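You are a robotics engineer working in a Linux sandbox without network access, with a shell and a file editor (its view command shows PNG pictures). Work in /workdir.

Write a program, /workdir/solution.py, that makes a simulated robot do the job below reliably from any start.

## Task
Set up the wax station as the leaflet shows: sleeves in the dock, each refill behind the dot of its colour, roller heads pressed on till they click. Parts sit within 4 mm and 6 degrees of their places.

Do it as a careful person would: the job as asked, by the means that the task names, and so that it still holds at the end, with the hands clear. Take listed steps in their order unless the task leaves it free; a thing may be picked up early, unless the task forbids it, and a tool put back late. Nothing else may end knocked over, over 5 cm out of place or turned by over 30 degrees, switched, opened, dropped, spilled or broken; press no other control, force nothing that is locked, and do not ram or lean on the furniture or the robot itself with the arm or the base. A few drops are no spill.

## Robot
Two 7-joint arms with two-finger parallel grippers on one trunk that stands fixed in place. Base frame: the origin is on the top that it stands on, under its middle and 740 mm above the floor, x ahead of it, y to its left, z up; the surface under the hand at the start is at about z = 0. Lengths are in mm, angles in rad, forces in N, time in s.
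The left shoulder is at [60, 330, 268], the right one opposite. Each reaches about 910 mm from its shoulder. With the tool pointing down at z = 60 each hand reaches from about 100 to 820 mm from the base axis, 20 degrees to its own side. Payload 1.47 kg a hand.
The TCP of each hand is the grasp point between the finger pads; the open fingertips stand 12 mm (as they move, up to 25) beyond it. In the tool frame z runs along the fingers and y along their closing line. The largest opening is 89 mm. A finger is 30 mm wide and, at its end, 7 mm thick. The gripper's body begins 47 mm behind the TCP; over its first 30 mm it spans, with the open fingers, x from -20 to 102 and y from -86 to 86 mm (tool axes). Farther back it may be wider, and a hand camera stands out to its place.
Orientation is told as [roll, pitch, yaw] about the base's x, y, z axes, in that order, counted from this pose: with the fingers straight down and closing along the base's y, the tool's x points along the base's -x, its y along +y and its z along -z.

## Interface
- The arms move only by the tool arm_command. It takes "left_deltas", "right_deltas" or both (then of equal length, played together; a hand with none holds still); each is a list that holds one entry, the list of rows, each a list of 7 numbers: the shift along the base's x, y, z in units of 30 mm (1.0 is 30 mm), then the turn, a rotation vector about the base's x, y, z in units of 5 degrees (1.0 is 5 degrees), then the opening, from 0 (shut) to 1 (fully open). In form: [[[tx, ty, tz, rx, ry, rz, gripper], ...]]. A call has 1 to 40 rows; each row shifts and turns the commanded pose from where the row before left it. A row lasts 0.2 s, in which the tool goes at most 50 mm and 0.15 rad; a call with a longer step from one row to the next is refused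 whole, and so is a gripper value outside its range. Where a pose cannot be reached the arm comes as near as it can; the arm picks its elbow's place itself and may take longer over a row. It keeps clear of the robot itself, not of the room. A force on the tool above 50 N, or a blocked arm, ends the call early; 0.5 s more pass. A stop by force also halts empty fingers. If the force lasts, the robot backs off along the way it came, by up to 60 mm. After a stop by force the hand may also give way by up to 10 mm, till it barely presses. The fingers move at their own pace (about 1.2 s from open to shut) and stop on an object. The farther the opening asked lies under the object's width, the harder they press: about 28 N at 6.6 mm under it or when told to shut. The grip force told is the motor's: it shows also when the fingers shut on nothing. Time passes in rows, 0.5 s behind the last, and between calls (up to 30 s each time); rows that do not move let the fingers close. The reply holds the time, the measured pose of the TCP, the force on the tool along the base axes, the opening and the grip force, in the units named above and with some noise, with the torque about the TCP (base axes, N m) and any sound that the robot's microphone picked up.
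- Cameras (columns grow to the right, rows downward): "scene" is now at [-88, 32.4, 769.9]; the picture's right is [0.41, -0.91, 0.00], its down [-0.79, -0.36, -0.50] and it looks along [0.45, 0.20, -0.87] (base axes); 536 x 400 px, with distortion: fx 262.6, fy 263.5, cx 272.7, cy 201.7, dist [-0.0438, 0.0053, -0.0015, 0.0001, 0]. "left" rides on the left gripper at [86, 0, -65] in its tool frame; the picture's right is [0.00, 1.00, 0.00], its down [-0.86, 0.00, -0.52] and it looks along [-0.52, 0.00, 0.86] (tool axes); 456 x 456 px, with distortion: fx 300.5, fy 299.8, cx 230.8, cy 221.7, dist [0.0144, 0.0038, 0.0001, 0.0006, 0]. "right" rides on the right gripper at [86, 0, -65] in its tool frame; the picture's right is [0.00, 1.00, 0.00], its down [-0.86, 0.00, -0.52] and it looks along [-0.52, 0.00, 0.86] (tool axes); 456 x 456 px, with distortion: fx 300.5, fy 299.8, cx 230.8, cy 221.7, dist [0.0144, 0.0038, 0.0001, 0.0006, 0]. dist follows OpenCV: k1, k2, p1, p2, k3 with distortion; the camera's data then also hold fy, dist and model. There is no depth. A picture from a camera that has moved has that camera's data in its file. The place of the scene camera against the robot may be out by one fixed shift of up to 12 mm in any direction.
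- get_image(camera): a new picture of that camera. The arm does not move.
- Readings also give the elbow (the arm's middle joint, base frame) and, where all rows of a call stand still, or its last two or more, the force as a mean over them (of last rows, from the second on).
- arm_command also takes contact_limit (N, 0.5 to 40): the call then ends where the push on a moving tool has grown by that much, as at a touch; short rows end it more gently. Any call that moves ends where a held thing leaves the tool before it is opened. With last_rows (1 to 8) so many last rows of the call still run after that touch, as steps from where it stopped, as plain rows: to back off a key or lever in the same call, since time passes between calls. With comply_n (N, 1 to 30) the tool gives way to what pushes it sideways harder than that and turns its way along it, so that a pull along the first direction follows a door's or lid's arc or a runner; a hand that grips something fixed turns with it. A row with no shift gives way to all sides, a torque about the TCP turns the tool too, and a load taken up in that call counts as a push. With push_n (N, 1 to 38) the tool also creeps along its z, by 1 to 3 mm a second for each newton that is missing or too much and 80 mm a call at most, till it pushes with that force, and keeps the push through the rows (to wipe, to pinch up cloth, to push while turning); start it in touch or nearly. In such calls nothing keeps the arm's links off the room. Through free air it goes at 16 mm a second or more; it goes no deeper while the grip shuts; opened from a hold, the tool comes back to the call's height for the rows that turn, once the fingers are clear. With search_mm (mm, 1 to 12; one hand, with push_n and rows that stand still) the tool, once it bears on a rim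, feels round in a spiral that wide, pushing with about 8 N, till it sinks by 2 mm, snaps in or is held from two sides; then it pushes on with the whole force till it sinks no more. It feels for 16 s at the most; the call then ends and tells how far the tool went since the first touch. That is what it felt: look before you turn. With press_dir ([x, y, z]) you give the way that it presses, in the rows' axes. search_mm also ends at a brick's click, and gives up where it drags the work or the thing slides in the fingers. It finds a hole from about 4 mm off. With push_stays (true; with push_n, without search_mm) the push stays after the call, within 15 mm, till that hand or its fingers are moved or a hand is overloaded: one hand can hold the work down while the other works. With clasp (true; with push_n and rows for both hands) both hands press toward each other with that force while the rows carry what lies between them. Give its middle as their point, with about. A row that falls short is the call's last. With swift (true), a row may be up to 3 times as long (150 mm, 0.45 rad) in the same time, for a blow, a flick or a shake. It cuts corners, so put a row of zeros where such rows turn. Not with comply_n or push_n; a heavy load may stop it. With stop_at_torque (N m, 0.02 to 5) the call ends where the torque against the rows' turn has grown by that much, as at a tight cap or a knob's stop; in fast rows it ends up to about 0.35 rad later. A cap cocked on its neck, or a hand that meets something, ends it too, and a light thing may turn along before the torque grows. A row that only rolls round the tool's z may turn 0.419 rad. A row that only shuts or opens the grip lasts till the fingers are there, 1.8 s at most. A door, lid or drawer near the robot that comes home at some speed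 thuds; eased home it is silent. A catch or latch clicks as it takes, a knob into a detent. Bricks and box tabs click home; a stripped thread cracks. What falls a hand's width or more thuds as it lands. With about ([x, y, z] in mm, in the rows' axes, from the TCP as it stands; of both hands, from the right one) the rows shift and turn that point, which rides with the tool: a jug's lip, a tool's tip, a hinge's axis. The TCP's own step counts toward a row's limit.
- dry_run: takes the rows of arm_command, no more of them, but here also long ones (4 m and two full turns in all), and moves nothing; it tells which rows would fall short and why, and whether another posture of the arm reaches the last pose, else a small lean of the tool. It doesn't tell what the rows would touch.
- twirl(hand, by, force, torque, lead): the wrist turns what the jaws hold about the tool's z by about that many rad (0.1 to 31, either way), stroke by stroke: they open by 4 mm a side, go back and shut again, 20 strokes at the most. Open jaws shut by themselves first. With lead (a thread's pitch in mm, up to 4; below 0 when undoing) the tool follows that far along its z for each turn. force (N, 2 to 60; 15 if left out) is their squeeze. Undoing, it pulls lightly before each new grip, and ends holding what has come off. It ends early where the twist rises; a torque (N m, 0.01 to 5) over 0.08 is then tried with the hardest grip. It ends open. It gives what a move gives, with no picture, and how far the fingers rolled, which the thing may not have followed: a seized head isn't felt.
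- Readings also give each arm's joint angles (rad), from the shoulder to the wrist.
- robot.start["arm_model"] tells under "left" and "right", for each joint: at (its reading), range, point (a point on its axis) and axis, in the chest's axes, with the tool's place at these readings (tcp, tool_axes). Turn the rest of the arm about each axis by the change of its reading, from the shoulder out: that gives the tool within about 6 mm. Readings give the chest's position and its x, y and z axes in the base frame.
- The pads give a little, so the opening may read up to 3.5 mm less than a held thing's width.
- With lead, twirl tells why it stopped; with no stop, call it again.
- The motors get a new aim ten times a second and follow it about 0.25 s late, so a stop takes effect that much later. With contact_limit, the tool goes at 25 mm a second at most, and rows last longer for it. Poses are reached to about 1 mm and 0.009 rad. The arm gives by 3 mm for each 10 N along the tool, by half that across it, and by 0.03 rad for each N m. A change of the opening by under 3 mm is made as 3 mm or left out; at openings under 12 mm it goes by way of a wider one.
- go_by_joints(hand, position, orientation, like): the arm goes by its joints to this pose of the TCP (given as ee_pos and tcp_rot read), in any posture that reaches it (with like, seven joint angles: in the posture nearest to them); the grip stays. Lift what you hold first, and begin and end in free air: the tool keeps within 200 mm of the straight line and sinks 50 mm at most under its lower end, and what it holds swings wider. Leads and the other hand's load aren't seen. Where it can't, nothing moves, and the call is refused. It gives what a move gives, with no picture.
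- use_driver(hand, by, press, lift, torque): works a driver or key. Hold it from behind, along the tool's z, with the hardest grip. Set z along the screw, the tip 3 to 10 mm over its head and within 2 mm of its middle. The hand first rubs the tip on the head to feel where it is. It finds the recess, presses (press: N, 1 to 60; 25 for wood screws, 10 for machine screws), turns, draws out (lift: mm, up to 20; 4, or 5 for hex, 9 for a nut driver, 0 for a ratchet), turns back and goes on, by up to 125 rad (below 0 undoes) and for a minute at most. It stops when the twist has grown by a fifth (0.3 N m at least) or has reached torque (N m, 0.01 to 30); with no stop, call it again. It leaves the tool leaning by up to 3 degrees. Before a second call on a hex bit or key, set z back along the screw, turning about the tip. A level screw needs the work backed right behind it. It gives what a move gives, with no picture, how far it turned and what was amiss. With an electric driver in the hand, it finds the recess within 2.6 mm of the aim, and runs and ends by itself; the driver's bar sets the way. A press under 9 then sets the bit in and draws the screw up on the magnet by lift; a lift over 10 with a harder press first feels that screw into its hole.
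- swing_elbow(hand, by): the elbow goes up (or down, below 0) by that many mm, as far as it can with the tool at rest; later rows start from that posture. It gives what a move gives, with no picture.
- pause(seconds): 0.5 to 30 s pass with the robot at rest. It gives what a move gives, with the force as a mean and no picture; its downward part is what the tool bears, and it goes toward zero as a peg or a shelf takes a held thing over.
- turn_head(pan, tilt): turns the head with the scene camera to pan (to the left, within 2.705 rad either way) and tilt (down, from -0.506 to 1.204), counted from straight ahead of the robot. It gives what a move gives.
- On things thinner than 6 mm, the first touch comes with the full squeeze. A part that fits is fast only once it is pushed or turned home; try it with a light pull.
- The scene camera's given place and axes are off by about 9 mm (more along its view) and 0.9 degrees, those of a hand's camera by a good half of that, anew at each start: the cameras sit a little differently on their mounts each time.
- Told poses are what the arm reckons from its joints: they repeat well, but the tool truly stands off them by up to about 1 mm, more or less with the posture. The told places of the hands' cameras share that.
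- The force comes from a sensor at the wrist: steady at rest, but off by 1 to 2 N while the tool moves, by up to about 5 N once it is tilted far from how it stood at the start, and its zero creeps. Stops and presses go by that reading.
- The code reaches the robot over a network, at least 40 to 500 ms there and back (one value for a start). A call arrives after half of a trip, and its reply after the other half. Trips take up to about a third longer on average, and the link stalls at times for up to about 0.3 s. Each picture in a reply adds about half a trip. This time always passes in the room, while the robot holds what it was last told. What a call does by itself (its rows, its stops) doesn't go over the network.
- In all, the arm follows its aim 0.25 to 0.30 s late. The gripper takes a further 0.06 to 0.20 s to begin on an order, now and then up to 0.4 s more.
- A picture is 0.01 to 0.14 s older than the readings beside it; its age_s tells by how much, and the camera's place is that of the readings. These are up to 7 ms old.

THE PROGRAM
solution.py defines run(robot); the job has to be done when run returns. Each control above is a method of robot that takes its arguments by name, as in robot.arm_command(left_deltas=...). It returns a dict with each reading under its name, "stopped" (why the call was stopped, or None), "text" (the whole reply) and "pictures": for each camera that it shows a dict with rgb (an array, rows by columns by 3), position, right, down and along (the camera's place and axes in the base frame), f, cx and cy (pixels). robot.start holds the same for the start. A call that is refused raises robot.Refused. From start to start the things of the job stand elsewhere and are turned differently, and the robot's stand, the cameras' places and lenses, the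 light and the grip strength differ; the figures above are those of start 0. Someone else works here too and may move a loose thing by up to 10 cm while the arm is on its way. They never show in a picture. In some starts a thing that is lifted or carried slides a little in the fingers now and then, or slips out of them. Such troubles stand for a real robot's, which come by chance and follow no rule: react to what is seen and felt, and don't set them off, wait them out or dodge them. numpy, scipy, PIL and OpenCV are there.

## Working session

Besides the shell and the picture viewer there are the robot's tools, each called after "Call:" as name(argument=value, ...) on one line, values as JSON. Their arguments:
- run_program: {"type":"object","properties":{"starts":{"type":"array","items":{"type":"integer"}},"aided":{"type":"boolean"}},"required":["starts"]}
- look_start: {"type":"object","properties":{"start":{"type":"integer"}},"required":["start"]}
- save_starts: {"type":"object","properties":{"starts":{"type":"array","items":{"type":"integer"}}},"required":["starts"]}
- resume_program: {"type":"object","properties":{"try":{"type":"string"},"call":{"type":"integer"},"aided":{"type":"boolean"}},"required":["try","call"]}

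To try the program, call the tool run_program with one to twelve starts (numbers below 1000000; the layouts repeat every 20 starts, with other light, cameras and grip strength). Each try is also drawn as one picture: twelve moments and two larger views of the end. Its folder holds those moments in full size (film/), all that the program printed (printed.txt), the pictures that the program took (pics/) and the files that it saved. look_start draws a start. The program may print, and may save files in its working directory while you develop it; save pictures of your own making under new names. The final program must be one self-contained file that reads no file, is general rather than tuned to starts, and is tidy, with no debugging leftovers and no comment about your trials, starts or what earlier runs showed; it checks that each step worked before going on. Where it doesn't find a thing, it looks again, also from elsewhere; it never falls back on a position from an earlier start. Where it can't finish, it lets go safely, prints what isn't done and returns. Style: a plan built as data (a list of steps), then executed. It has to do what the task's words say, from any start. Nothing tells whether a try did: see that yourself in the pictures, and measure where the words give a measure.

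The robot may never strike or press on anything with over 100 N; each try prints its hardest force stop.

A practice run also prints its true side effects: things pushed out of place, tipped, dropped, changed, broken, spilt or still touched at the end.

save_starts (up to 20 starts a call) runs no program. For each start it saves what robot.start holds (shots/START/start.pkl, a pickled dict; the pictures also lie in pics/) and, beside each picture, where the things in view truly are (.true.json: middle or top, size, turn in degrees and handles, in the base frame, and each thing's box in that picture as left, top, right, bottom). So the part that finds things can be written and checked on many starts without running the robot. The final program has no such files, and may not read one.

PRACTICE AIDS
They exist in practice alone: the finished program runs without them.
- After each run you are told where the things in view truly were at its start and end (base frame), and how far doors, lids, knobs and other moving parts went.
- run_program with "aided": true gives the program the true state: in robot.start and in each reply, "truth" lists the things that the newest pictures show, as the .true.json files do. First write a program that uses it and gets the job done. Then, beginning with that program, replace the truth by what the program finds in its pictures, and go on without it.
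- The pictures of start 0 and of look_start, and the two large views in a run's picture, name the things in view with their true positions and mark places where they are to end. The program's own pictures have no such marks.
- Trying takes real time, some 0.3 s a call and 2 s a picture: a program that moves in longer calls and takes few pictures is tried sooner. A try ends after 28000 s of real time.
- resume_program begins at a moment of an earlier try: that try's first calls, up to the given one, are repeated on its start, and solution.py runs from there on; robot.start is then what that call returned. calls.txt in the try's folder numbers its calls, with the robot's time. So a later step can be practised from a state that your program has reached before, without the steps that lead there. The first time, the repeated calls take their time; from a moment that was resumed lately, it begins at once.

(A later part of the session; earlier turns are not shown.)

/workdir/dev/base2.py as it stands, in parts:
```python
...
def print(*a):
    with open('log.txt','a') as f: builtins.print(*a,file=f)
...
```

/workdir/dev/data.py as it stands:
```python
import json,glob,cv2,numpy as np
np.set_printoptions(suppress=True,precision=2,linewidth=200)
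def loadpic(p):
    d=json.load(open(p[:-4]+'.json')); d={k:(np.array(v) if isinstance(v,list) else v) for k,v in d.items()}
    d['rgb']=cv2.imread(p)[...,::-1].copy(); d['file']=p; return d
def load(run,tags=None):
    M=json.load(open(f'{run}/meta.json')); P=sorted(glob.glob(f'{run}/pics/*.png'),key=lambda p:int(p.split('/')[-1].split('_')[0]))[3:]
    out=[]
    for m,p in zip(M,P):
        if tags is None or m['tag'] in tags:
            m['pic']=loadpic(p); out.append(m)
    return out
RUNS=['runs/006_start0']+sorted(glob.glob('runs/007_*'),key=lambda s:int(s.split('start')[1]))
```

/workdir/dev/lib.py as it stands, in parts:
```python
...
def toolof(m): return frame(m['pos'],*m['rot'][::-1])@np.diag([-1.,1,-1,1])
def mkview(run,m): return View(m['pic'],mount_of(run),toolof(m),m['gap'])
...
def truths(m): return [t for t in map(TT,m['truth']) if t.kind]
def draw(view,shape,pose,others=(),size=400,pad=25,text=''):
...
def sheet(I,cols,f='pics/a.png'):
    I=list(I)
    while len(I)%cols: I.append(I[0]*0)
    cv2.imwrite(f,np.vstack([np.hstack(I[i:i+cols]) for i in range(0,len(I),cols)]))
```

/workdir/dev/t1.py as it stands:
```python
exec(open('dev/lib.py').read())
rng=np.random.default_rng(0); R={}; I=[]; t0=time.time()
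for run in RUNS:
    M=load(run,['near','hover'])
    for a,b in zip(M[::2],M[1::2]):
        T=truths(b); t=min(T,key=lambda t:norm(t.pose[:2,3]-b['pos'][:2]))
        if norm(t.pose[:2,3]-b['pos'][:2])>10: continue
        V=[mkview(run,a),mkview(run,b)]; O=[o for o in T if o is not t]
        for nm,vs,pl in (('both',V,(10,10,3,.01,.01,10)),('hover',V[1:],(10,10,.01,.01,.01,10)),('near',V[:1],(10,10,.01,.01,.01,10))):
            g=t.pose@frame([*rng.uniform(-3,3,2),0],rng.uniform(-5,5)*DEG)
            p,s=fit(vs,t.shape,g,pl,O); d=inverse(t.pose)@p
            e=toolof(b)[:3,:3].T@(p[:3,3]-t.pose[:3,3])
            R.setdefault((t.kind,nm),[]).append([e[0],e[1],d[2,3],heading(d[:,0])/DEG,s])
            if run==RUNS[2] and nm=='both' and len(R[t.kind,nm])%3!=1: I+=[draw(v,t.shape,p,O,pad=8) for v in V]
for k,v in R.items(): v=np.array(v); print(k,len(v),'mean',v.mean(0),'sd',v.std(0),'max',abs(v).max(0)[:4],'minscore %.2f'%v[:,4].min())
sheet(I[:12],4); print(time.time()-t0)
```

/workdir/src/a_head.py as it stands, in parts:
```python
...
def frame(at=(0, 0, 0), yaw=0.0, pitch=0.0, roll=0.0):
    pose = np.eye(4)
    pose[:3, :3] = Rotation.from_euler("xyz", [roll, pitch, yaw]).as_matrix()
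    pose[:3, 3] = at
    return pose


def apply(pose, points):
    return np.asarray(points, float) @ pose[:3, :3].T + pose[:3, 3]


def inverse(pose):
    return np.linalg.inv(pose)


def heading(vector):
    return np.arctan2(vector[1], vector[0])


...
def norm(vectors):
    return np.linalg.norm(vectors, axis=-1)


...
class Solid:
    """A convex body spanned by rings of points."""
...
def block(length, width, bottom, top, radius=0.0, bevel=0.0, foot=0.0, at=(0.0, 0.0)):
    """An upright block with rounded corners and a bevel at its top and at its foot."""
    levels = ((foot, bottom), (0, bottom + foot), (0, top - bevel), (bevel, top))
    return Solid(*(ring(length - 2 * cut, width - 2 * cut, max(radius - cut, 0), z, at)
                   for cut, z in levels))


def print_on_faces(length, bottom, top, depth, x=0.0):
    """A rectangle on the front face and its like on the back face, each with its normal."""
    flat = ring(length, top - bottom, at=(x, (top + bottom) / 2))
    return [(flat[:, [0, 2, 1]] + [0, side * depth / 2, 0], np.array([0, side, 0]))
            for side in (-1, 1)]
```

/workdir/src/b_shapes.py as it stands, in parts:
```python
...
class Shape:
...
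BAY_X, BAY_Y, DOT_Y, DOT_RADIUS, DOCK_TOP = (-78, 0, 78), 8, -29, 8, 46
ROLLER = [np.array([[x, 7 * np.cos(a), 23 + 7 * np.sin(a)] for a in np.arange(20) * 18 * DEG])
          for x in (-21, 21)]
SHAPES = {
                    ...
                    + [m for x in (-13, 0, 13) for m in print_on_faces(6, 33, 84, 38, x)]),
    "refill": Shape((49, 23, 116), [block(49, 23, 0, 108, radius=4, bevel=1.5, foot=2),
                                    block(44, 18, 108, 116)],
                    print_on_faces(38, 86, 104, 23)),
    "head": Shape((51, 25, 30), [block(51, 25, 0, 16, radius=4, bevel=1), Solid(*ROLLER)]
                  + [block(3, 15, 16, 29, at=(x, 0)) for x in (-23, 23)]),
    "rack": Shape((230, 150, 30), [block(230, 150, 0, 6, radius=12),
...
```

```bash
cd /workdir && cat dev/mont.py; ls runs/007_start2 runs/007_start2/pics | head -30; python3 dev/t1.py; cat runs/007_start14/log.txt | cut -c1-260 | head -50
```

```text
import sys,cv2,numpy as np
# mont.py out cols scale files...
out,cols,sc=sys.argv[1],int(sys.argv[2]),float(sys.argv[3])
ims=[]
for f in sys.argv[4:]:
    im=cv2.imread(f).astype(np.float32)
    if 'left' in f or 'right' in f:
        im=im[::-1,::-1]; im=im*(245/np.percentile(im,99.5))
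    im=cv2.resize(np.clip(im,0,255).astype(np.uint8),None,fx=sc,fy=sc,interpolation=cv2.INTER_CUBIC if sc>1 else cv2.INTER_AREA)
    cv2.putText(im,f.split('/')[-1],(5,18),0,.6,(0,255,255),2)
    ims.append(im)
h=max(i.shape[0] for i in ims);w=max(i.shape[1] for i in ims)
ims=[cv2.copyMakeBorder(i,0,h-i.shape[0],0,w-i.shape[1],0) for i in ims]
while len(ims)%cols: ims.append(ims[0]*0)
cv2.imwrite(out,np.vstack([np.hstack(ims[i:i+cols]) for i in range(0,len(ims),cols)]))
runs/007_start2:
calls.txt
film
film.png
log.txt
meta.json
pics
printed.txt
solution.py

runs/007_start2/pics:
000_left.json
000_left.png
000_right.json
000_right.png
000_scene.json
000_scene.png
006_left.json
006_left.png
009_left.json
009_left.png
011_left.json
011_left.png
012_scene.json
012_scene.png
014_left.json
014_left.png
017_left.json
017_left.png
019_left.json
('sleeve', 'both') 42 mean [-0.   -0.06 -0.11 -0.02  0.7 ] sd [0.39 0.32 0.22 0.27 0.04] max [1.05 0.94 0.55 0.61] minscore 0.58
('sleeve', 'hover') 42 mean [0.17 0.01 0.   0.18 0.71] sd [0.44 0.56 0.   1.33 0.05] max [1.23 2.79 0.   8.52] minscore 0.43
('sleeve', 'near') 42 mean [-0.06 -0.08 -0.   -0.05  0.72] sd [0.4  0.32 0.   0.26 0.05] max [1.12 0.75 0.   0.65] minscore 0.57
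('refill', 'both') 42 mean [-0.24 -0.1  -1.37  0.26  0.66] sd [0.34 0.41 0.56 0.33 0.04] max [1.19 0.99 2.2  1.1 ] minscore 0.55
('refill', 'hover') 42 mean [ 0.54 -0.13 -0.    0.16  0.62] sd [0.64 0.53 0.   0.62 0.05] max [1.66 1.84 0.   2.4 ] minscore 0.49
('refill', 'near') 42 mean [-0.28 -0.23  0.    0.36  0.72] sd [0.35 0.44 0.   0.26 0.06] max [1.23 0.97 0.   1.17] minscore 0.55
('head', 'both') 37 mean [0.94 0.01 1.13 0.06 0.63] sd [0.39 0.45 0.33 0.21 0.03] max [1.73 1.   1.87 0.61] minscore 0.56
('head', 'hover') 37 mean [0.28 0.01 0.   0.04 0.57] sd [0.39 0.46 0.   0.23 0.05] max [1.11 1.04 0.   0.59] minscore 0.49
('head', 'near') 37 mean [0.45 0.08 0.   0.2  0.64] sd [0.51 0.44 0.   0.29 0.03] max [1.4  1.14 0.   0.87] minscore 0.57
8.928576946258545
inhand heater sleeve [  0.7  -0.2 -42.6] 0
INS heater  off [ 1.5 -1.3] e [-0.4 -0.4] [0.4 0.1] left 26.2 t 60.2 at [365.7  94.  136.2] err [-0.7 -0.5  2. ] F [-3.1  0.9  2.7] T [-0.01, 0.24, -0.05] gap 38.1 28.1 
INS heater  off [ 0. -0.] e [-0.4 -0.6] [-0.4 -0.6] left 0.1 t 68.7 at [365.   94.9 110. ] err [ 0.1 -1.   1.9] F [-2.2  1.8  6.2] T [0.12, -0.03, -0.03] gap 38.1 27.3 
END heater sleeve [ 0.6  0.4 68. ] 0
None t 90.1 at [314.2 491.7 160. ] err [0. 0. 0.] F [ 0.3  0.3 -0.1] T [-0.03, 0.06, 0.0] gap 13.6 1.3 ['stopped in row 3 (left hand): the held thing left the tool; the commanded pose is now the measured one']
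DROPPED {'name': 'heater sleeve', 'centre': [309.0, 466.0, 56.0], 'size': [62.0, 38.0, 100.0], 'yaw': -175.0, 'tilt': 0, 'foot_top_z': [6.0, 106.0], 'held': True}
inhand heater sleeve [ -0.7   0.  -41.6] 0
INS heater  off [ 0.3 -0.5] e [0.3 1. ] [-0.1 -0.6] left 25.9 t 131.2 at [354.3 172.9 134.4] err [-0.7  0.8  0.5] F [ 1.1  1.  -2.3] T [-0.07, -0.14, -0.03] gap 38.1 27.7 
INS heater  off [ 0. -0.] e [ 0.2 -0.4] [-0.1  0.8] left -0.2 t 139.7 at [355.8 174.3 109.8] err [1.  0.4 2. ] F [-1.6  0.8  5.3] T [0.07, 0.25, 0.06] gap 38.1 28.1 
END heater sleeve [ 0.1  0.  68. ] 0
None t 160.2 at [317.9 557.  189.3] err [0. 0. 0.] F [ 0.1  0.3 -0.2] T [-0.05, 0.03, 0.0] gap 0.0 17.5 ['stopped in row 5 (left hand): the held thing left the tool; the commanded pose is now the measured one']
DROPPED {'name': 'heater sleeve', 'centre': [320.0, 558.0, 56.0], 'size': [62.0, 38.0, 100.0], 'yaw': -85.0, 'tilt': 0, 'foot_top_z': [6.0, 106.0], 'held': True}
inhand heater sleeve [  1.2   0.4 -42.3] 0
INS heater  off [1.1 2.3] e [-0.3 -0.9] [0.5 0.3] left 27.8 t 194.8 at [347.4 252.5 137.5] err [ 0.6 -1.3  1.7] F [ 0.7 -2.1  2. ] T [-0.19, -0.02, -0.03] gap 38.1 27.7 
INS heater  off [0. 0.] e [-0.  -0.8] [-0.  -0.8] left 0.0 t 203.3 at [346.5 250.8 109.8] err [ 1.  -0.6  1.8] F [-0.5  0.8  4.8] T [0.01, 0.11, 0.03] gap 38.1 26.8 
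END heater sleeve [ 0.6  0.6 68. ] 0
inhand honey wax refill [ -0.8  -0.  -65.5] 0
INS honey w off [ 0.7 -1.2] e [-0.6  0.4] [-0.4  0.5] left 6.6 t 240.4 at [346.8 249.  153.6] err [ 0.  -0.1  2. ] F [0.4 2.5 3.8] T [0.03, 0.06, -0.01] gap 22.8 28.1 
END honey wax refill [ 1.6 -1.4 88. ] 0
inhand aloe wax refill [ -0.2  -0.3 -58.5] 0
INS aloe wa off [1.1 1. ] e [ 0.3 -0.9] [-0.1  0. ] left 3.9 t 279.2 at [356.5 174.  150.9] err [ 0.7 -1.1  2. ] F [-1.2  0.2  5. ] T [-0.02, 0.12, -0.01] gap 22.8 27.7 
END aloe wax refill [ 1.1  1.  88. ] 0
inhand berry wax refill [ -0.    0.2 -59.2] 0
INS berry w off [ 1.2 -0.7] e [0.9 0.6] [ 0.4 -0.7] left 0.2 t 313.7 at [366.   94.2 147.2] err [ 1.2 -0.1  2. ] F [-1.7  1.6  4.7] T [0.0, 0.08, -0.03] gap 22.8 27.7 
END berry wax refill [ 0.6 -1.6 88. ] 0
inhand roller head [  0.2   0.3 -14.8] 0
INS roller  off [-1.9 -1.1] e [ 0.9 -0.7] [-0.2  0. ] left 8.3 t 346.6 at [343.8 249.5 175.4] err [ 1.1 -0.4  2.1] F [ 0.9 -0.2  3.2] T [0.04, 0.01, -0.01] gap 24.8 28.0 
INS roller  off [-0. -0.] e [ 0.5 -0.1] [ 0.5 -0.1] left 4.1 t 355.6 at [345.5 250.1 171.1] err [ 0.5 -0.4  2. ] F [1.4 0.8 2.4] T [0.08, 0.0, -0.01] gap 24.8 27.9 
PRESS t 358.6 at [349.8 249.6 166.6] err [ 4.8 -0.9 17.6] F [-5.9  4.1 33.1] T [0.11, 0.35, -0.05] gap 25.2 27.8 ['heard: snap']
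END roller head [ -0.4   1.6 153. ] 1
inhand roller head [  0.3  -0.  -13.9] 0
INS roller  off [-2.1  0.4] e [0.  0.2] [0.2 0.2] left 7.0 t 393.7 at [354.4 173.4 173.9] err [ 1.5 -0.2  1.9] F [ 0.1 -0.1  6.2] T [0.03, 0.01, -0.01] gap 24.8 28.2 
INS roller  off [-0.  0.] e [0.9 0.1] [-0.1 -0.3] left 6.9 t 402.6 at [355.6 172.8 173.6] err [ 1.5 -0.4  1.7] F [-1.1  0.5  6.3] T [0.07, 0.05, -0.02] gap 24.8 28.3 
PRESS t 408.3 at [359.8 171.9 166.6] err [ 5.7 -1.3 17.6] F [-6.2  6.  35.3] T [0.17, 0.32, -0.04] gap 25.2 27.9 ['heard: snap']
END roller head [ -0.9   1.  153. ] 0
MOVED hover 422.3 roller head [280.0, -170.0, 21.0] -90.0 -> [311.0, -118.0, 21.0] -85.0 0
None t 431.7 at [ 311.3 -118.1  300.4] err [ 0.3 -0.1  0.4] F [0.1 0.1 0.1] T [-0.02, 0.02, -0.02] gap 88.7 0.8 ['heard: thud']
DROPPED {'name': 'roller head', 'centre': [309.0, -150.0, 21.0], 'size': [51.0, 25.0, 30.0], 'yaw': 105.0, 'tilt': 0, 'foot_top_z': [6.0, 36.0], 'held': True}
None t 448.3 at [ 308.9 -150.3   46.7] err [0. 0. 0.] F [0.2 0.1 0.7] T [0.0, -0.01, -0.01] gap 41.7 0.0 ['stops so far: 1, the hardest at 50 N', 'stopped in row 4 (left hand): the force on the tool passed its limit at 50 N (the readings are from after the sto
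None t 449.9 at [ 309.5 -150.7   49.1] err [ 0.6 -0.4  2.4] F [0.2 0.8 4.8] T [-0.03, -0.07, -0.01] gap 14.8 28.2 ['stops so far: 1, the hardest at 50 N']
None t 452.2 at [ 308.4 -150.2  225.8] err [-0.5  0.1  0.8] F [-0.2 -0.1  0. ] T [0.0, -0.02, -0.02] gap 14.8 27.8 ['stops so far: 1, the hardest at 50 N']
None t 454.1 at [ 308.7 -149.9  300.1] err [-0.2  0.4  0.1] F [0.1 0.  0.2] T [0.0, 0.01, -0.01] gap 88.7 0.0 ['heard: thud', 'stops so far: 1, the hardest at 50 N']
DROPPED {'name': 'roller head', 'centre': [30.0, -168.0, 13.0], 'size': [51.0, 25.0, 30.0], 'yaw': -134.0, 'tilt': 90, 'foot_top_z': [0.0, 25.0], 'held': True}
None t 457.3 at [  54.1 -139.2  226.3] err [-0.1  0.  -0.4] F [-0.1  0.   0.6] T [0.02, -0.02, -0.02] gap 88.7 0.0 ['stops so far: 1, the hardest at 50 N']
None t 460.7 at [   5.4 -139.1  226.5] err [-0.4  0.1 -0.2] F [-0.1  0.1  0.3] T [-0.01, 0.01, -0.02] gap 88.7 0.1 ['stops so far: 1, the hardest at 50 N']
None t 462.0 at [   5.4 -139.2  229.9] err [-0.4  0.  -0.1] F [0.  0.4 0.2] T [-0.07, 0.02, -0.03] gap 88.7 0.1 ['stops so far: 1, the hardest at 50 N']
None t 466.5 at [295.8 172.3 271.3] err [-0.1  0.3  0.1] F [0.  0.2 0. ] T [-0.06, 0.01, -0.01] gap 88.7 0.1 ['stops so far: 1, the hardest at 50 N']
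```

View /workdir/pics/a.png

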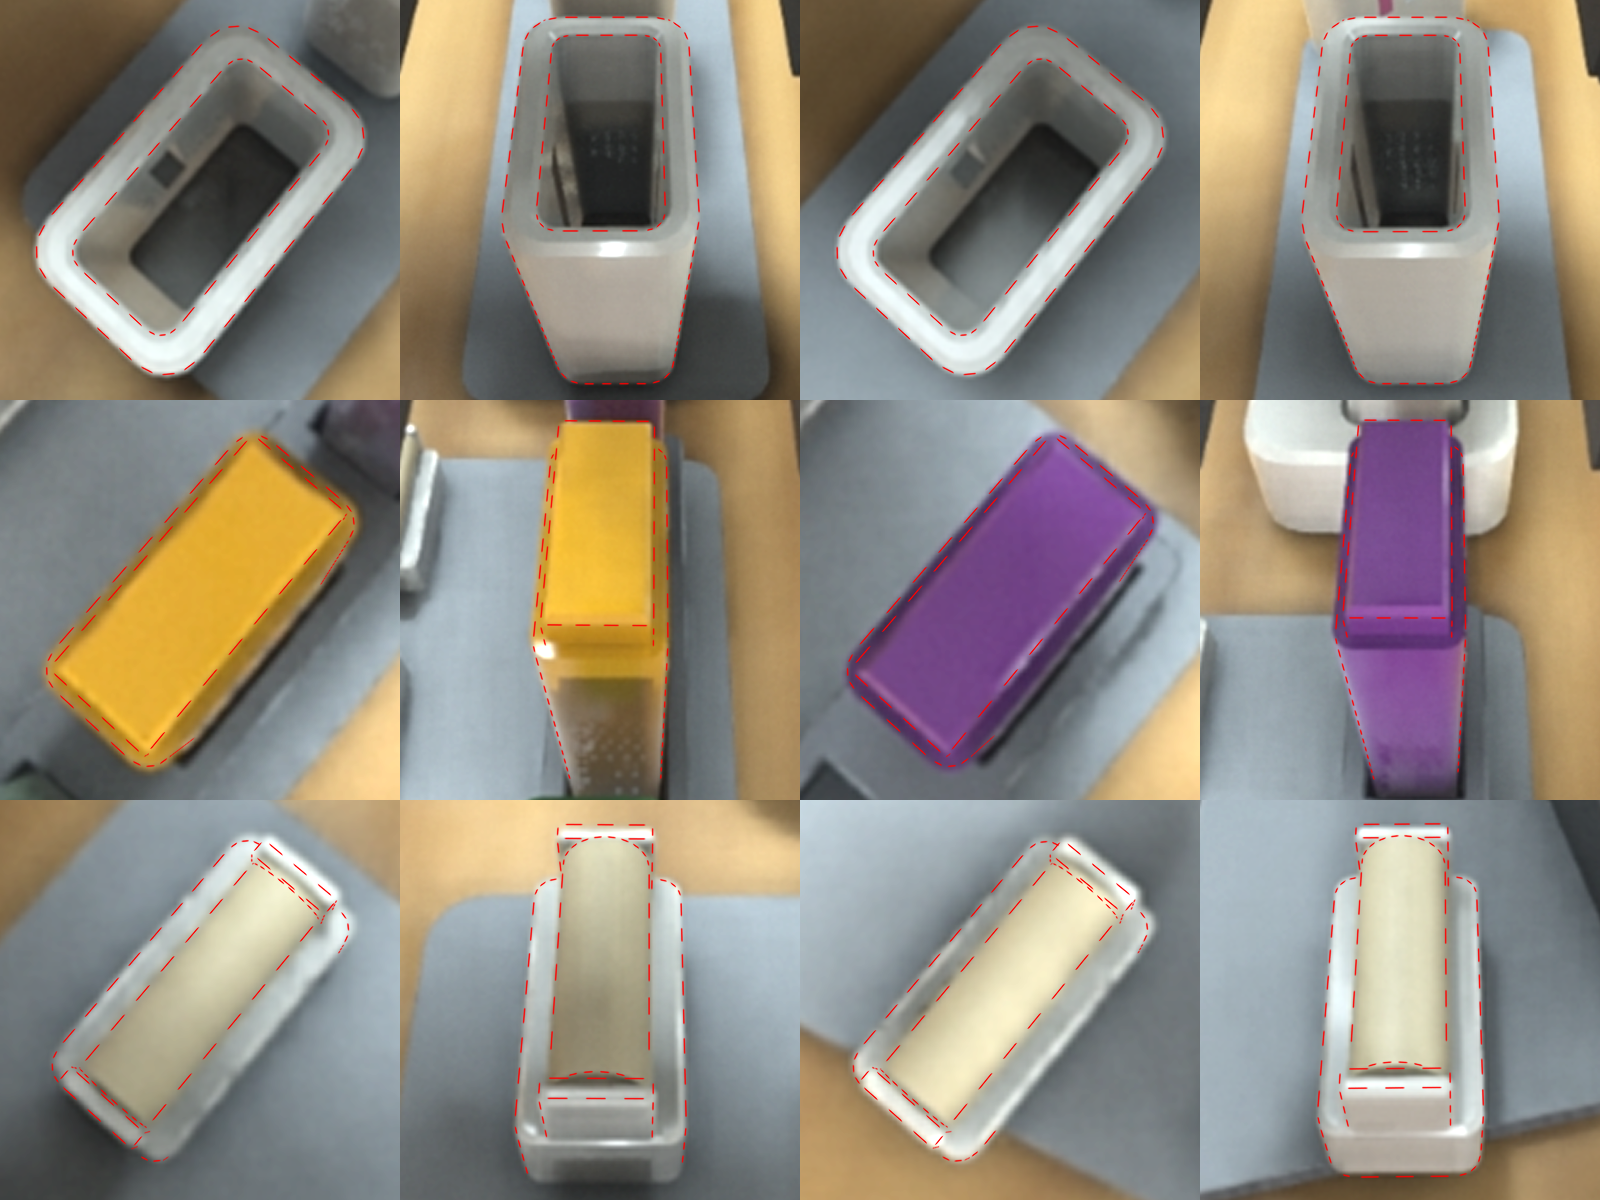

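View /workdir/start0/pics/000_scene.png

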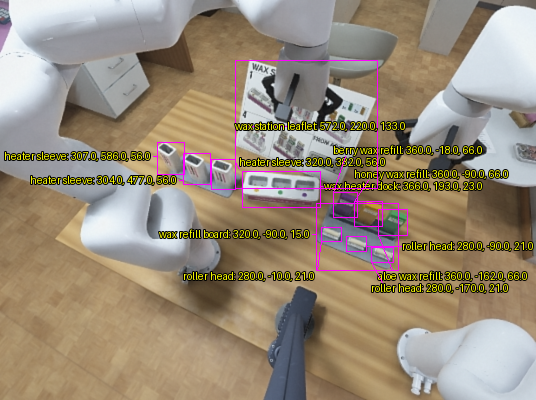

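```bash
cd /workdir && cat > dev/t2.py <<'E'
exec(open('dev/lib.py').read())
D={'sleeve':[],'refill':[],'head':[]}
for run in RUNS[1::2]:
    M=load(run,['near','hover'])
    for a,b in zip(M[::2],M[1::2]):
        T=truths(b); t=min(T,key=lambda t:norm(t.pose[:2,3]-b['pos'][:2]))
        if norm(t.pose[:2,3]-b['pos'][:2])>10: continue
        D[t.kind].append(([mkview(run,a),mkview(run,b)],t,[o for o in T if o is not t and norm(o.pose[:2,3]-t.pose[:2,3])<100]))
def head(p):
    R=[np.array([[x,p['r']*np.cos(a),p['rz']+p['r']*np.sin(a)] for a in np.arange(20)*18*DEG]) for x in (-p['rl'],p['rl'])]
    return Shape((51,25,30),[block(51,25,0,p['h'],radius=p['cr'],bevel=p['bv']),Solid(*R)]+[block(p['et'],p['ew'],p['h'],p['eh'],at=(x,0)) for x in (-p['ex'],p['ex'])])
def refill(p):
    return Shape((49,23,116),[block(49,23,0,p['h'],radius=p['cr'],bevel=p['bv'],foot=2),block(p['nl'],p['nw'],p['h'],116,radius=p['nr'],bevel=p['nb'])],print_on_faces(38,86,104,23))
def ev(k,S):
    R=[]
    for V,t,O in D[k]:
        p,s=fit(V,S,t.pose,(10,10,3,.01,.01,10),O,reach=3); d=inverse(t.pose)@p; e=V[1].tool[:3,:3].T@(p[:3,3]-t.pose[:3,3]); R.append([e[0],e[1],d[2,3],s])
    R=np.array(R); return R[:,3].mean()-.03*np.mean((R[:,:3]**2).sum(1)),R.mean(0),R.std(0)
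k=sys.argv[1]; f,p={'head':(head,dict(r=7,rz=23,rl=21,h=16,cr=4,bv=1,et=3,ew=15,eh=30,ex=23)),'refill':(refill,dict(h=108,cr=4,bv=1.5,nl=44,nw=18,nr=1,nb=1))}[k]
best=ev(k,f(p)); print(best)
for st in (1,.5,.5):
    for n in p:
        for sg in (1,-1):
            q={**p,n:p[n]+sg*st}
            if q[n]<0: continue
            r=ev(k,f(q))
            if r[0]>best[0]+.001: best,p=r,q; break
    print(k,p,best,flush=True)
E
export OMP_NUM_THREADS=1; python3 dev/t2.py head & python3 dev/t2.py refill; wait
```

```text
(np.float64(0.6411100868974393), array([-0.37, -0.38, -0.49,  0.67]), array([0.38, 0.25, 0.42, 0.04]))
refill {'h': 109, 'cr': 4, 'bv': 1.5, 'nl': 43, 'nw': 17, 'nr': 1, 'nb': 1} (np.float64(0.767210888644143), array([-0.13, -0.38,  0.3 ,  0.78]), array([0.38, 0.24, 0.38, 0.06]))
(np.float64(0.5012251720477858), array([ 0.47, -0.31,  1.86,  0.63]), array([0.47, 0.4 , 0.5 , 0.03]))
head {'r': 8, 'rz': 23, 'rl': 21, 'h': 17, 'cr': 3, 'bv': 0, 'et': 3, 'ew': 15, 'eh': 30, 'ex': 23} (np.float64(0.6059195595644523), array([ 0.47, -0.33, -0.76,  0.64]), array([0.38, 0.37, 0.21, 0.03]))
refill {'h': 109, 'cr': 3.5, 'bv': 1.5, 'nl': 43, 'nw': 17, 'nr': 1, 'nb': 0.5} (np.float64(0.7709402396621402), array([-0.16, -0.37, -0.17,  0.79]), array([0.37, 0.24, 0.39, 0.05]))
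head {'r': 7.5, 'rz': 23.5, 'rl': 21.5, 'h': 16.5, 'cr': 3, 'bv': 0, 'et': 3, 'ew': 15, 'eh': 29.5, 'ex': 23} (np.float64(0.724869039360887), array([ 0.57, -0.32, -0.2 ,  0.75]), array([0.37, 0.39, 0.25, 0.04]))
refill {'h': 109, 'cr': 3.5, 'bv': 1.5, 'nl': 43, 'nw': 17, 'nr': 1, 'nb': 0.5} (np.float64(0.7709402396621402), array([-0.16, -0.37, -0.17,  0.79]), array([0.37, 0.24, 0.39, 0.05]))
head {'r': 7.5, 'rz': 24.0, 'rl': 22.0, 'h': 16.0, 'cr': 3, 'bv': 0, 'et': 3, 'ew': 15.5, 'eh': 29.0, 'ex': 23.5} (np.float64(0.7443850789630888), array([ 0.24, -0.32, -0.4 ,  0.76]), array([0.35, 0.38, 0.31, 0.04]))
```

```bash
cd /workdir && python3 - <<'E'
s=open('src/b_shapes.py').read()
s=s.replace("""ROLLER = [np.array([[x, 7 * np.cos(a), 23 + 7 * np.sin(a)] for a in np.arange(20) * 18 * DEG])
          for x in (-21, 21)]""","""ROLLER = [[x, 7.5 * np.cos(a), 23.7 + 7.5 * np.sin(a)]
          for a in np.arange(20) * 18 * DEG for x in (-22, 22)]""")
s=s.replace("block(49, 23, 0, 108, radius=4, bevel=1.5, foot=2)","block(49, 23, 0, 109, radius=3.5, bevel=1.5, foot=2)").replace("block(44, 18, 108, 116)","block(43, 17, 109, 116, radius=1, bevel=0.6)")
s=s.replace("block(51, 25, 0, 16, radius=4, bevel=1), Solid(*ROLLER)","block(51, 25, 0, 16, radius=3), Solid(ROLLER)").replace("block(3, 15, 16, 29, at=(x, 0)) for x in (-23, 23)","block(3, 15.5, 16, 29, at=(x, 0)) for x in (-23.5, 23.5)")
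open('src/b_shapes.py','w').write(s)
E
cat > dev/t3.py <<'E'
exec(open('dev/lib.py').read())
rng=np.random.default_rng(0); R={}; I=[]; t0=time.time()
for run in RUNS:
    for m in load(run,['held','held2','above']):
        T=truths(m); v=mkview(run,m)
        c=[t for t in T if norm(t.pose[:2,3]-m['pos'][:2])<8]
        if not c: continue
        t=max(c,key=lambda t:t.pose[2,3]); 
        g=t.pose@frame([rng.uniform(-2,2),0,rng.uniform(0,6)])
        p,s=fit([v],t.shape,g,(5,.5,8,.5,5,.5),[],reach=8,axes=v.tool[:3,:3])
        mid=UP*t.shape.size[2]/2
        e=v.tool[:3,:3].T@(apply(p,mid)-apply(t.pose,mid)); w=v.tool[:3,:3].T@Rotation.from_matrix(p[:3,:3]@t.pose[:3,:3].T).as_rotvec()/DEG
        R.setdefault((t.kind,m['tag']),[]).append([*e,w[1],s,t.t['tilt']])
        if run==RUNS[2] and len(R[t.kind,m['tag']])%3==1: I+=[draw(v,t.shape,p,[],pad=50,text=m['tag'])]
        # targets
        for o in T:
            if o is not t and m['tag']!='held' and (o.kind=='dock' or o.pose[2,3]>15 and norm(o.pose[:2,3]-m['pos'][:2]+[0,70*(m['tag']=='held2')])<10):
                p,s=fit([v],o.shape,o.pose@frame([*rng.uniform(-2,2,2),0]),(5,5,.01,.01,.01,3),[u for u in T if u is not o],reach=4)
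                R.setdefault(('tg '+o.kind+' for '+t.kind,m['tag']),[]).append([*(p-o.pose)[:3,3],heading((inverse(o.pose)@p)[:,0])/DEG,s,0])
                if run==RUNS[2] and m['tag']=='held2' and len(R[t.kind,m['tag']])%3==1 and (o.kind,t.kind) in (('dock','sleeve'),('sleeve','refill'),('refill','head')): I+=[draw(v,o.shape,p,[u for u in T if u is not o],pad=30,text=m['tag'])]
for k,v in sorted(R.items()): v=np.array(v); print(k,len(v),'mean',v.mean(0),'sd',v.std(0)[:5],'max',abs(v).max(0)[:4],'minscore %.2f'%v[:,4].min())
sheet(I[:12],4); print(time.time()-t0)
E
python3 dev/t3.py
```

```text
('head', 'above') 38 mean [-0.78  0.06  0.96 -0.64  0.52  0.03] sd [1.82 0.41 2.8  2.42 0.05] max [ 7.4   0.87 11.48  9.41] minscore 0.40
('head', 'held') 38 mean [-1.11  0.03  1.34 -0.73  0.54  0.03] sd [1.26 0.41 1.74 1.86 0.04] max [3.64 0.96 5.81 6.98] minscore 0.44
('head', 'held2') 38 mean [-0.67  0.16  0.31 -1.29  0.52  0.03] sd [1.89 0.37 3.02 2.63 0.06] max [ 6.77  0.89 11.38 10.14] minscore 0.36
('refill', 'above') 39 mean [-1.26 -0.01  1.45  2.11  0.64  0.23] sd [0.94 0.35 1.34 1.5  0.05] max [3.21 0.8  5.3  6.38] minscore 0.51
('refill', 'held') 39 mean [-1.13 -0.12 -0.42  1.39  0.67  0.28] sd [0.85 0.35 3.47 1.77 0.07] max [ 3.06  0.87 10.92  7.22] minscore 0.46
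('refill', 'held2') 39 mean [-1.94  0.03  0.6   1.59  0.65  0.28] sd [1.26 0.36 2.3  1.95 0.07] max [5.87 0.76 6.71 6.92] minscore 0.48
('sleeve', 'above') 39 mean [-0.57  0.   -0.24 -0.12  0.55  0.21] sd [1.18 0.42 1.1  1.31 0.08] max [4.27 1.   3.14 3.34] minscore 0.40
('sleeve', 'held') 39 mean [-0.05 -0.07 -0.43  0.43  0.6   0.23] sd [0.79 0.38 1.36 0.54 0.06] max [2.05 1.07 4.59 1.13] minscore 0.45
('sleeve', 'held2') 39 mean [ 0.06 -0.   -0.51  0.38  0.6   0.23] sd [0.7  0.37 1.33 0.58 0.06] max [2.14 0.85 4.32 1.22] minscore 0.44
('tg dock for head', 'above') 38 mean [0.08 0.17 0.   0.05 0.86 0.  ] sd [0.39 0.47 0.   0.32 0.05] max [0.71 0.88 0.   0.65] minscore 0.76
('tg dock for head', 'held2') 38 mean [0.11 0.25 0.   0.06 0.88 0.  ] sd [0.52 0.47 0.   0.33 0.05] max [0.94 1.13 0.   0.59] minscore 0.78
('tg dock for refill', 'above') 39 mean [0.26 0.11 0.   0.02 0.87 0.  ] sd [0.48 0.45 0.   0.33 0.03] max [1.23 0.83 0.   0.57] minscore 0.81
('tg dock for refill', 'held2') 39 mean [0.3  0.28 0.   0.06 0.88 0.  ] sd [0.61 0.47 0.   0.34 0.04] max [1.46 1.19 0.   0.63] minscore 0.77
('tg dock for sleeve', 'above') 39 mean [-0.06  0.24  0.    0.18  0.8   0.  ] sd [0.49 0.44 0.   0.47 0.1 ] max [1.15 1.1  0.   1.14] minscore 0.59
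('tg dock for sleeve', 'held2') 39 mean [0.24 0.46 0.   0.19 0.62 0.  ] sd [0.74 0.54 0.   0.55 0.05] max [2.3  1.34 0.   1.94] minscore 0.48
('tg refill for head', 'above') 38 mean [ 0.11 -0.77  0.   -0.13  0.75  0.  ] sd [0.59 0.89 0.   0.52 0.26] max [1.66 2.32 0.   1.9 ] minscore 0.00
('tg refill for head', 'held2') 38 mean [ 0.01 -0.08  0.   -0.05  0.78  0.  ] sd [0.57 0.48 0.   0.27 0.07] max [2.39 1.38 0.   0.53] minscore 0.59
('tg sleeve for head', 'above') 38 mean [-0.08 -0.3  -0.    0.26  0.8   0.  ] sd [0.45 0.56 0.   0.45 0.05] max [0.97 1.55 0.   1.42] minscore 0.64
('tg sleeve for head', 'held2') 38 mean [-0.01 -0.09  0.   -0.1   0.79  0.  ] sd [0.66 1.08 0.   0.33 0.1 ] max [2.53 5.18 0.   0.74] minscore 0.51
('tg sleeve for refill', 'above') 39 mean [0.03 0.14 0.   0.23 0.75 0.  ] sd [0.4  0.42 0.   0.34 0.05] max [1.17 1.23 0.   0.93] minscore 0.62
('tg sleeve for refill', 'held2') 39 mean [ 0.1   0.05 -0.    0.    0.65  0.  ] sd [0.46 0.54 0.   0.33 0.05] max [0.99 1.84 0.   0.89] minscore 0.54
12.872138023376465
```

View /workdir/pics/a.png

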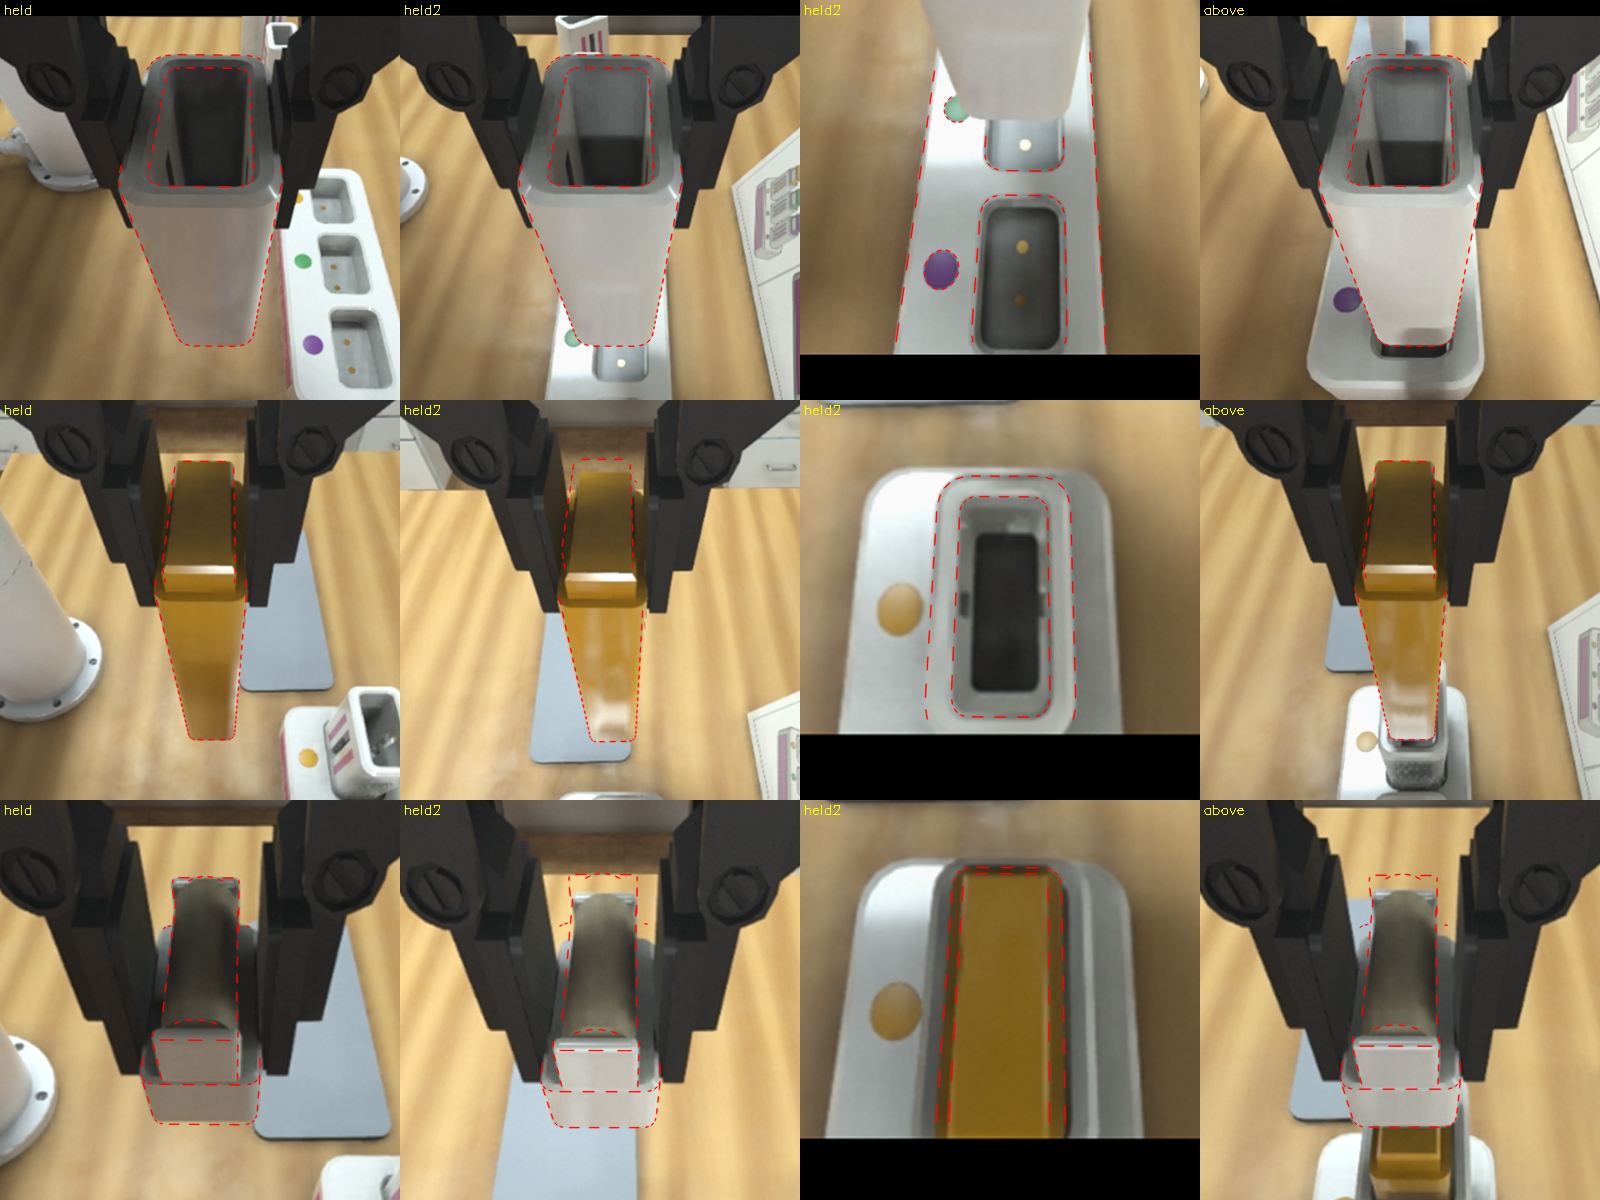

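```bash
cd /workdir && cat > dev/t4.py <<'E'
exec(open('dev/lib.py').read())
for run in RUNS:
    out=[]
    for m in load(run,['held','held2','above']):
        T=truths(m)
        c=[t for t in T if norm(t.pose[:2,3]-m['pos'][:2])<15]
        if not c: continue
        t=max(c,key=lambda t:t.pose[2,3]); e=toolof(m)[:3,:3].T@(np.array(t.t['centre'])-m['pos'])-[0,0,dict(sleeve=42,refill=59,head=14)[t.kind]]
        if norm(e)>2.2 or t.t['tilt']>1: out.append(f"{t.kind} {m['tag']} {e.round(1)} tilt {t.t['tilt']}")
    print(run,*out,sep='\n   ')
E
python3 dev/t4.py; grep -h END runs/007*/log.txt | awk '{print $2,$NF}' | sort | uniq -c
```

```text
runs/006_start0
   sleeve held [-2.4  0.6 -0.9] tilt 1
   sleeve held2 [-1.7  1.5  0.5] tilt 1
   refill held [-0.3  1.6  0.1] tilt 2
   refill held2 [-0.7  2.3 -0.3] tilt 2
   refill above [-1.3  1.7 -0.4] tilt 2
   refill held2 [-0.9  2.3  0.1] tilt 2
   refill above [-0.9  1.9 -0.3] tilt 2
runs/007_start1
   refill held [0.5 0.4 3.5] tilt 0
   refill held2 [0.3 0.4 9.6] tilt 0
   refill above [0.2 0.  8.6] tilt 0
runs/007_start2
runs/007_start3
   sleeve above [0.1 0.4 3.3] tilt 0
   head held [-1.2 -0.3  3.4] tilt 0
   head held2 [-0.9  0.3  3. ] tilt 0
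   head above [-0.6  0.4  3.3] tilt 0
runs/007_start4
runs/007_start7
   sleeve held [0.9 0.1 4.7] tilt 0
   sleeve held2 [ 0.3 -0.5  4.9] tilt 0
   sleeve above [ 0.5 -0.3  4.7] tilt 0
   refill above [ 1.  -0.3  3.7] tilt 0
runs/007_start10
runs/007_start11
   refill held [ 0.7 -0.3  3.8] tilt 0
   refill held2 [ 0.2 -0.6  3.6] tilt 0
   refill above [0.8 0.  3.1] tilt 0
   refill held [ 0.6 -0.1  5.2] tilt 0
   refill held2 [ 0.4 -0.2  5.2] tilt 0
   refill above [ 0.1 -0.4  5.4] tilt 0
runs/007_start12
runs/007_start14
   refill held [ 0.8 -0.   6.5] tilt 0
   refill held2 [0.4 0.8 6.8] tilt 0
   refill above [1.  0.  6.2] tilt 0
runs/007_start16
runs/007_start17
runs/007_start18
     12 aloe 0
     12 berry 0
     36 heater 0
     12 honey 0
     20 roller 0
     15 roller 1
```

```bash
cd /workdir && python3 - <<'E'
import sys; sys.path.insert(0,'dev')
from data import *
import subprocess,pickle
F=[m['pic']['file'] for r in (RUNS[0],RUNS[3],RUNS[8],RUNS[11]) for m in load(r,['survey'])]
subprocess.run(['python3','dev/mont.py','pics/a.png','6','0.6',*F])
s=pickle.load(open('shots/0/start.pkl','rb')); m=s['arm_model']['left']
print(m)
E
```

```text
{'at': [1.07512, -0.4962, -0.41155, 2.10591, -0.19216, 1.49714, -2.4178], 'range': [[-3.05433, 3.05433], [-2.02458, 2.05949], [-3.05433, 3.05433], [-0.05236, 3.15905], [-3.05433, 3.05433], [-1.65806, 3.10669], [-3.05433, 3.05433]], 'point': [[60.0, 330.0, 0.0], [60.0, 330.0, 0.0], [-6.4, 452.7, 257.7], [32.2, 425.5, 280.6], [302.4, 207.0, 331.5], [302.4, 207.0, 331.5], [359.4, 156.6, 234.5]], 'axis': [[0.0, 0.0, -1.0], [0.8796, 0.4756, 0.0], [0.2265, -0.4188, -0.8794], [0.6389, 0.7454, -0.1905], [-0.7479, 0.6597, 0.0731], [0.6615, 0.7499, -0.0001], [-0.0004, 0.0004, 1.0]], 'slides': [False, False, False, False, False, False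, False], 'tcp': [359.5, 156.6, 84.7], 'tool_axes': [[-1.0, -0.0009, -0.0004], [-0.0009, 1.0, -0.0004], [0.0004, -0.0004, -1.0]]}
```

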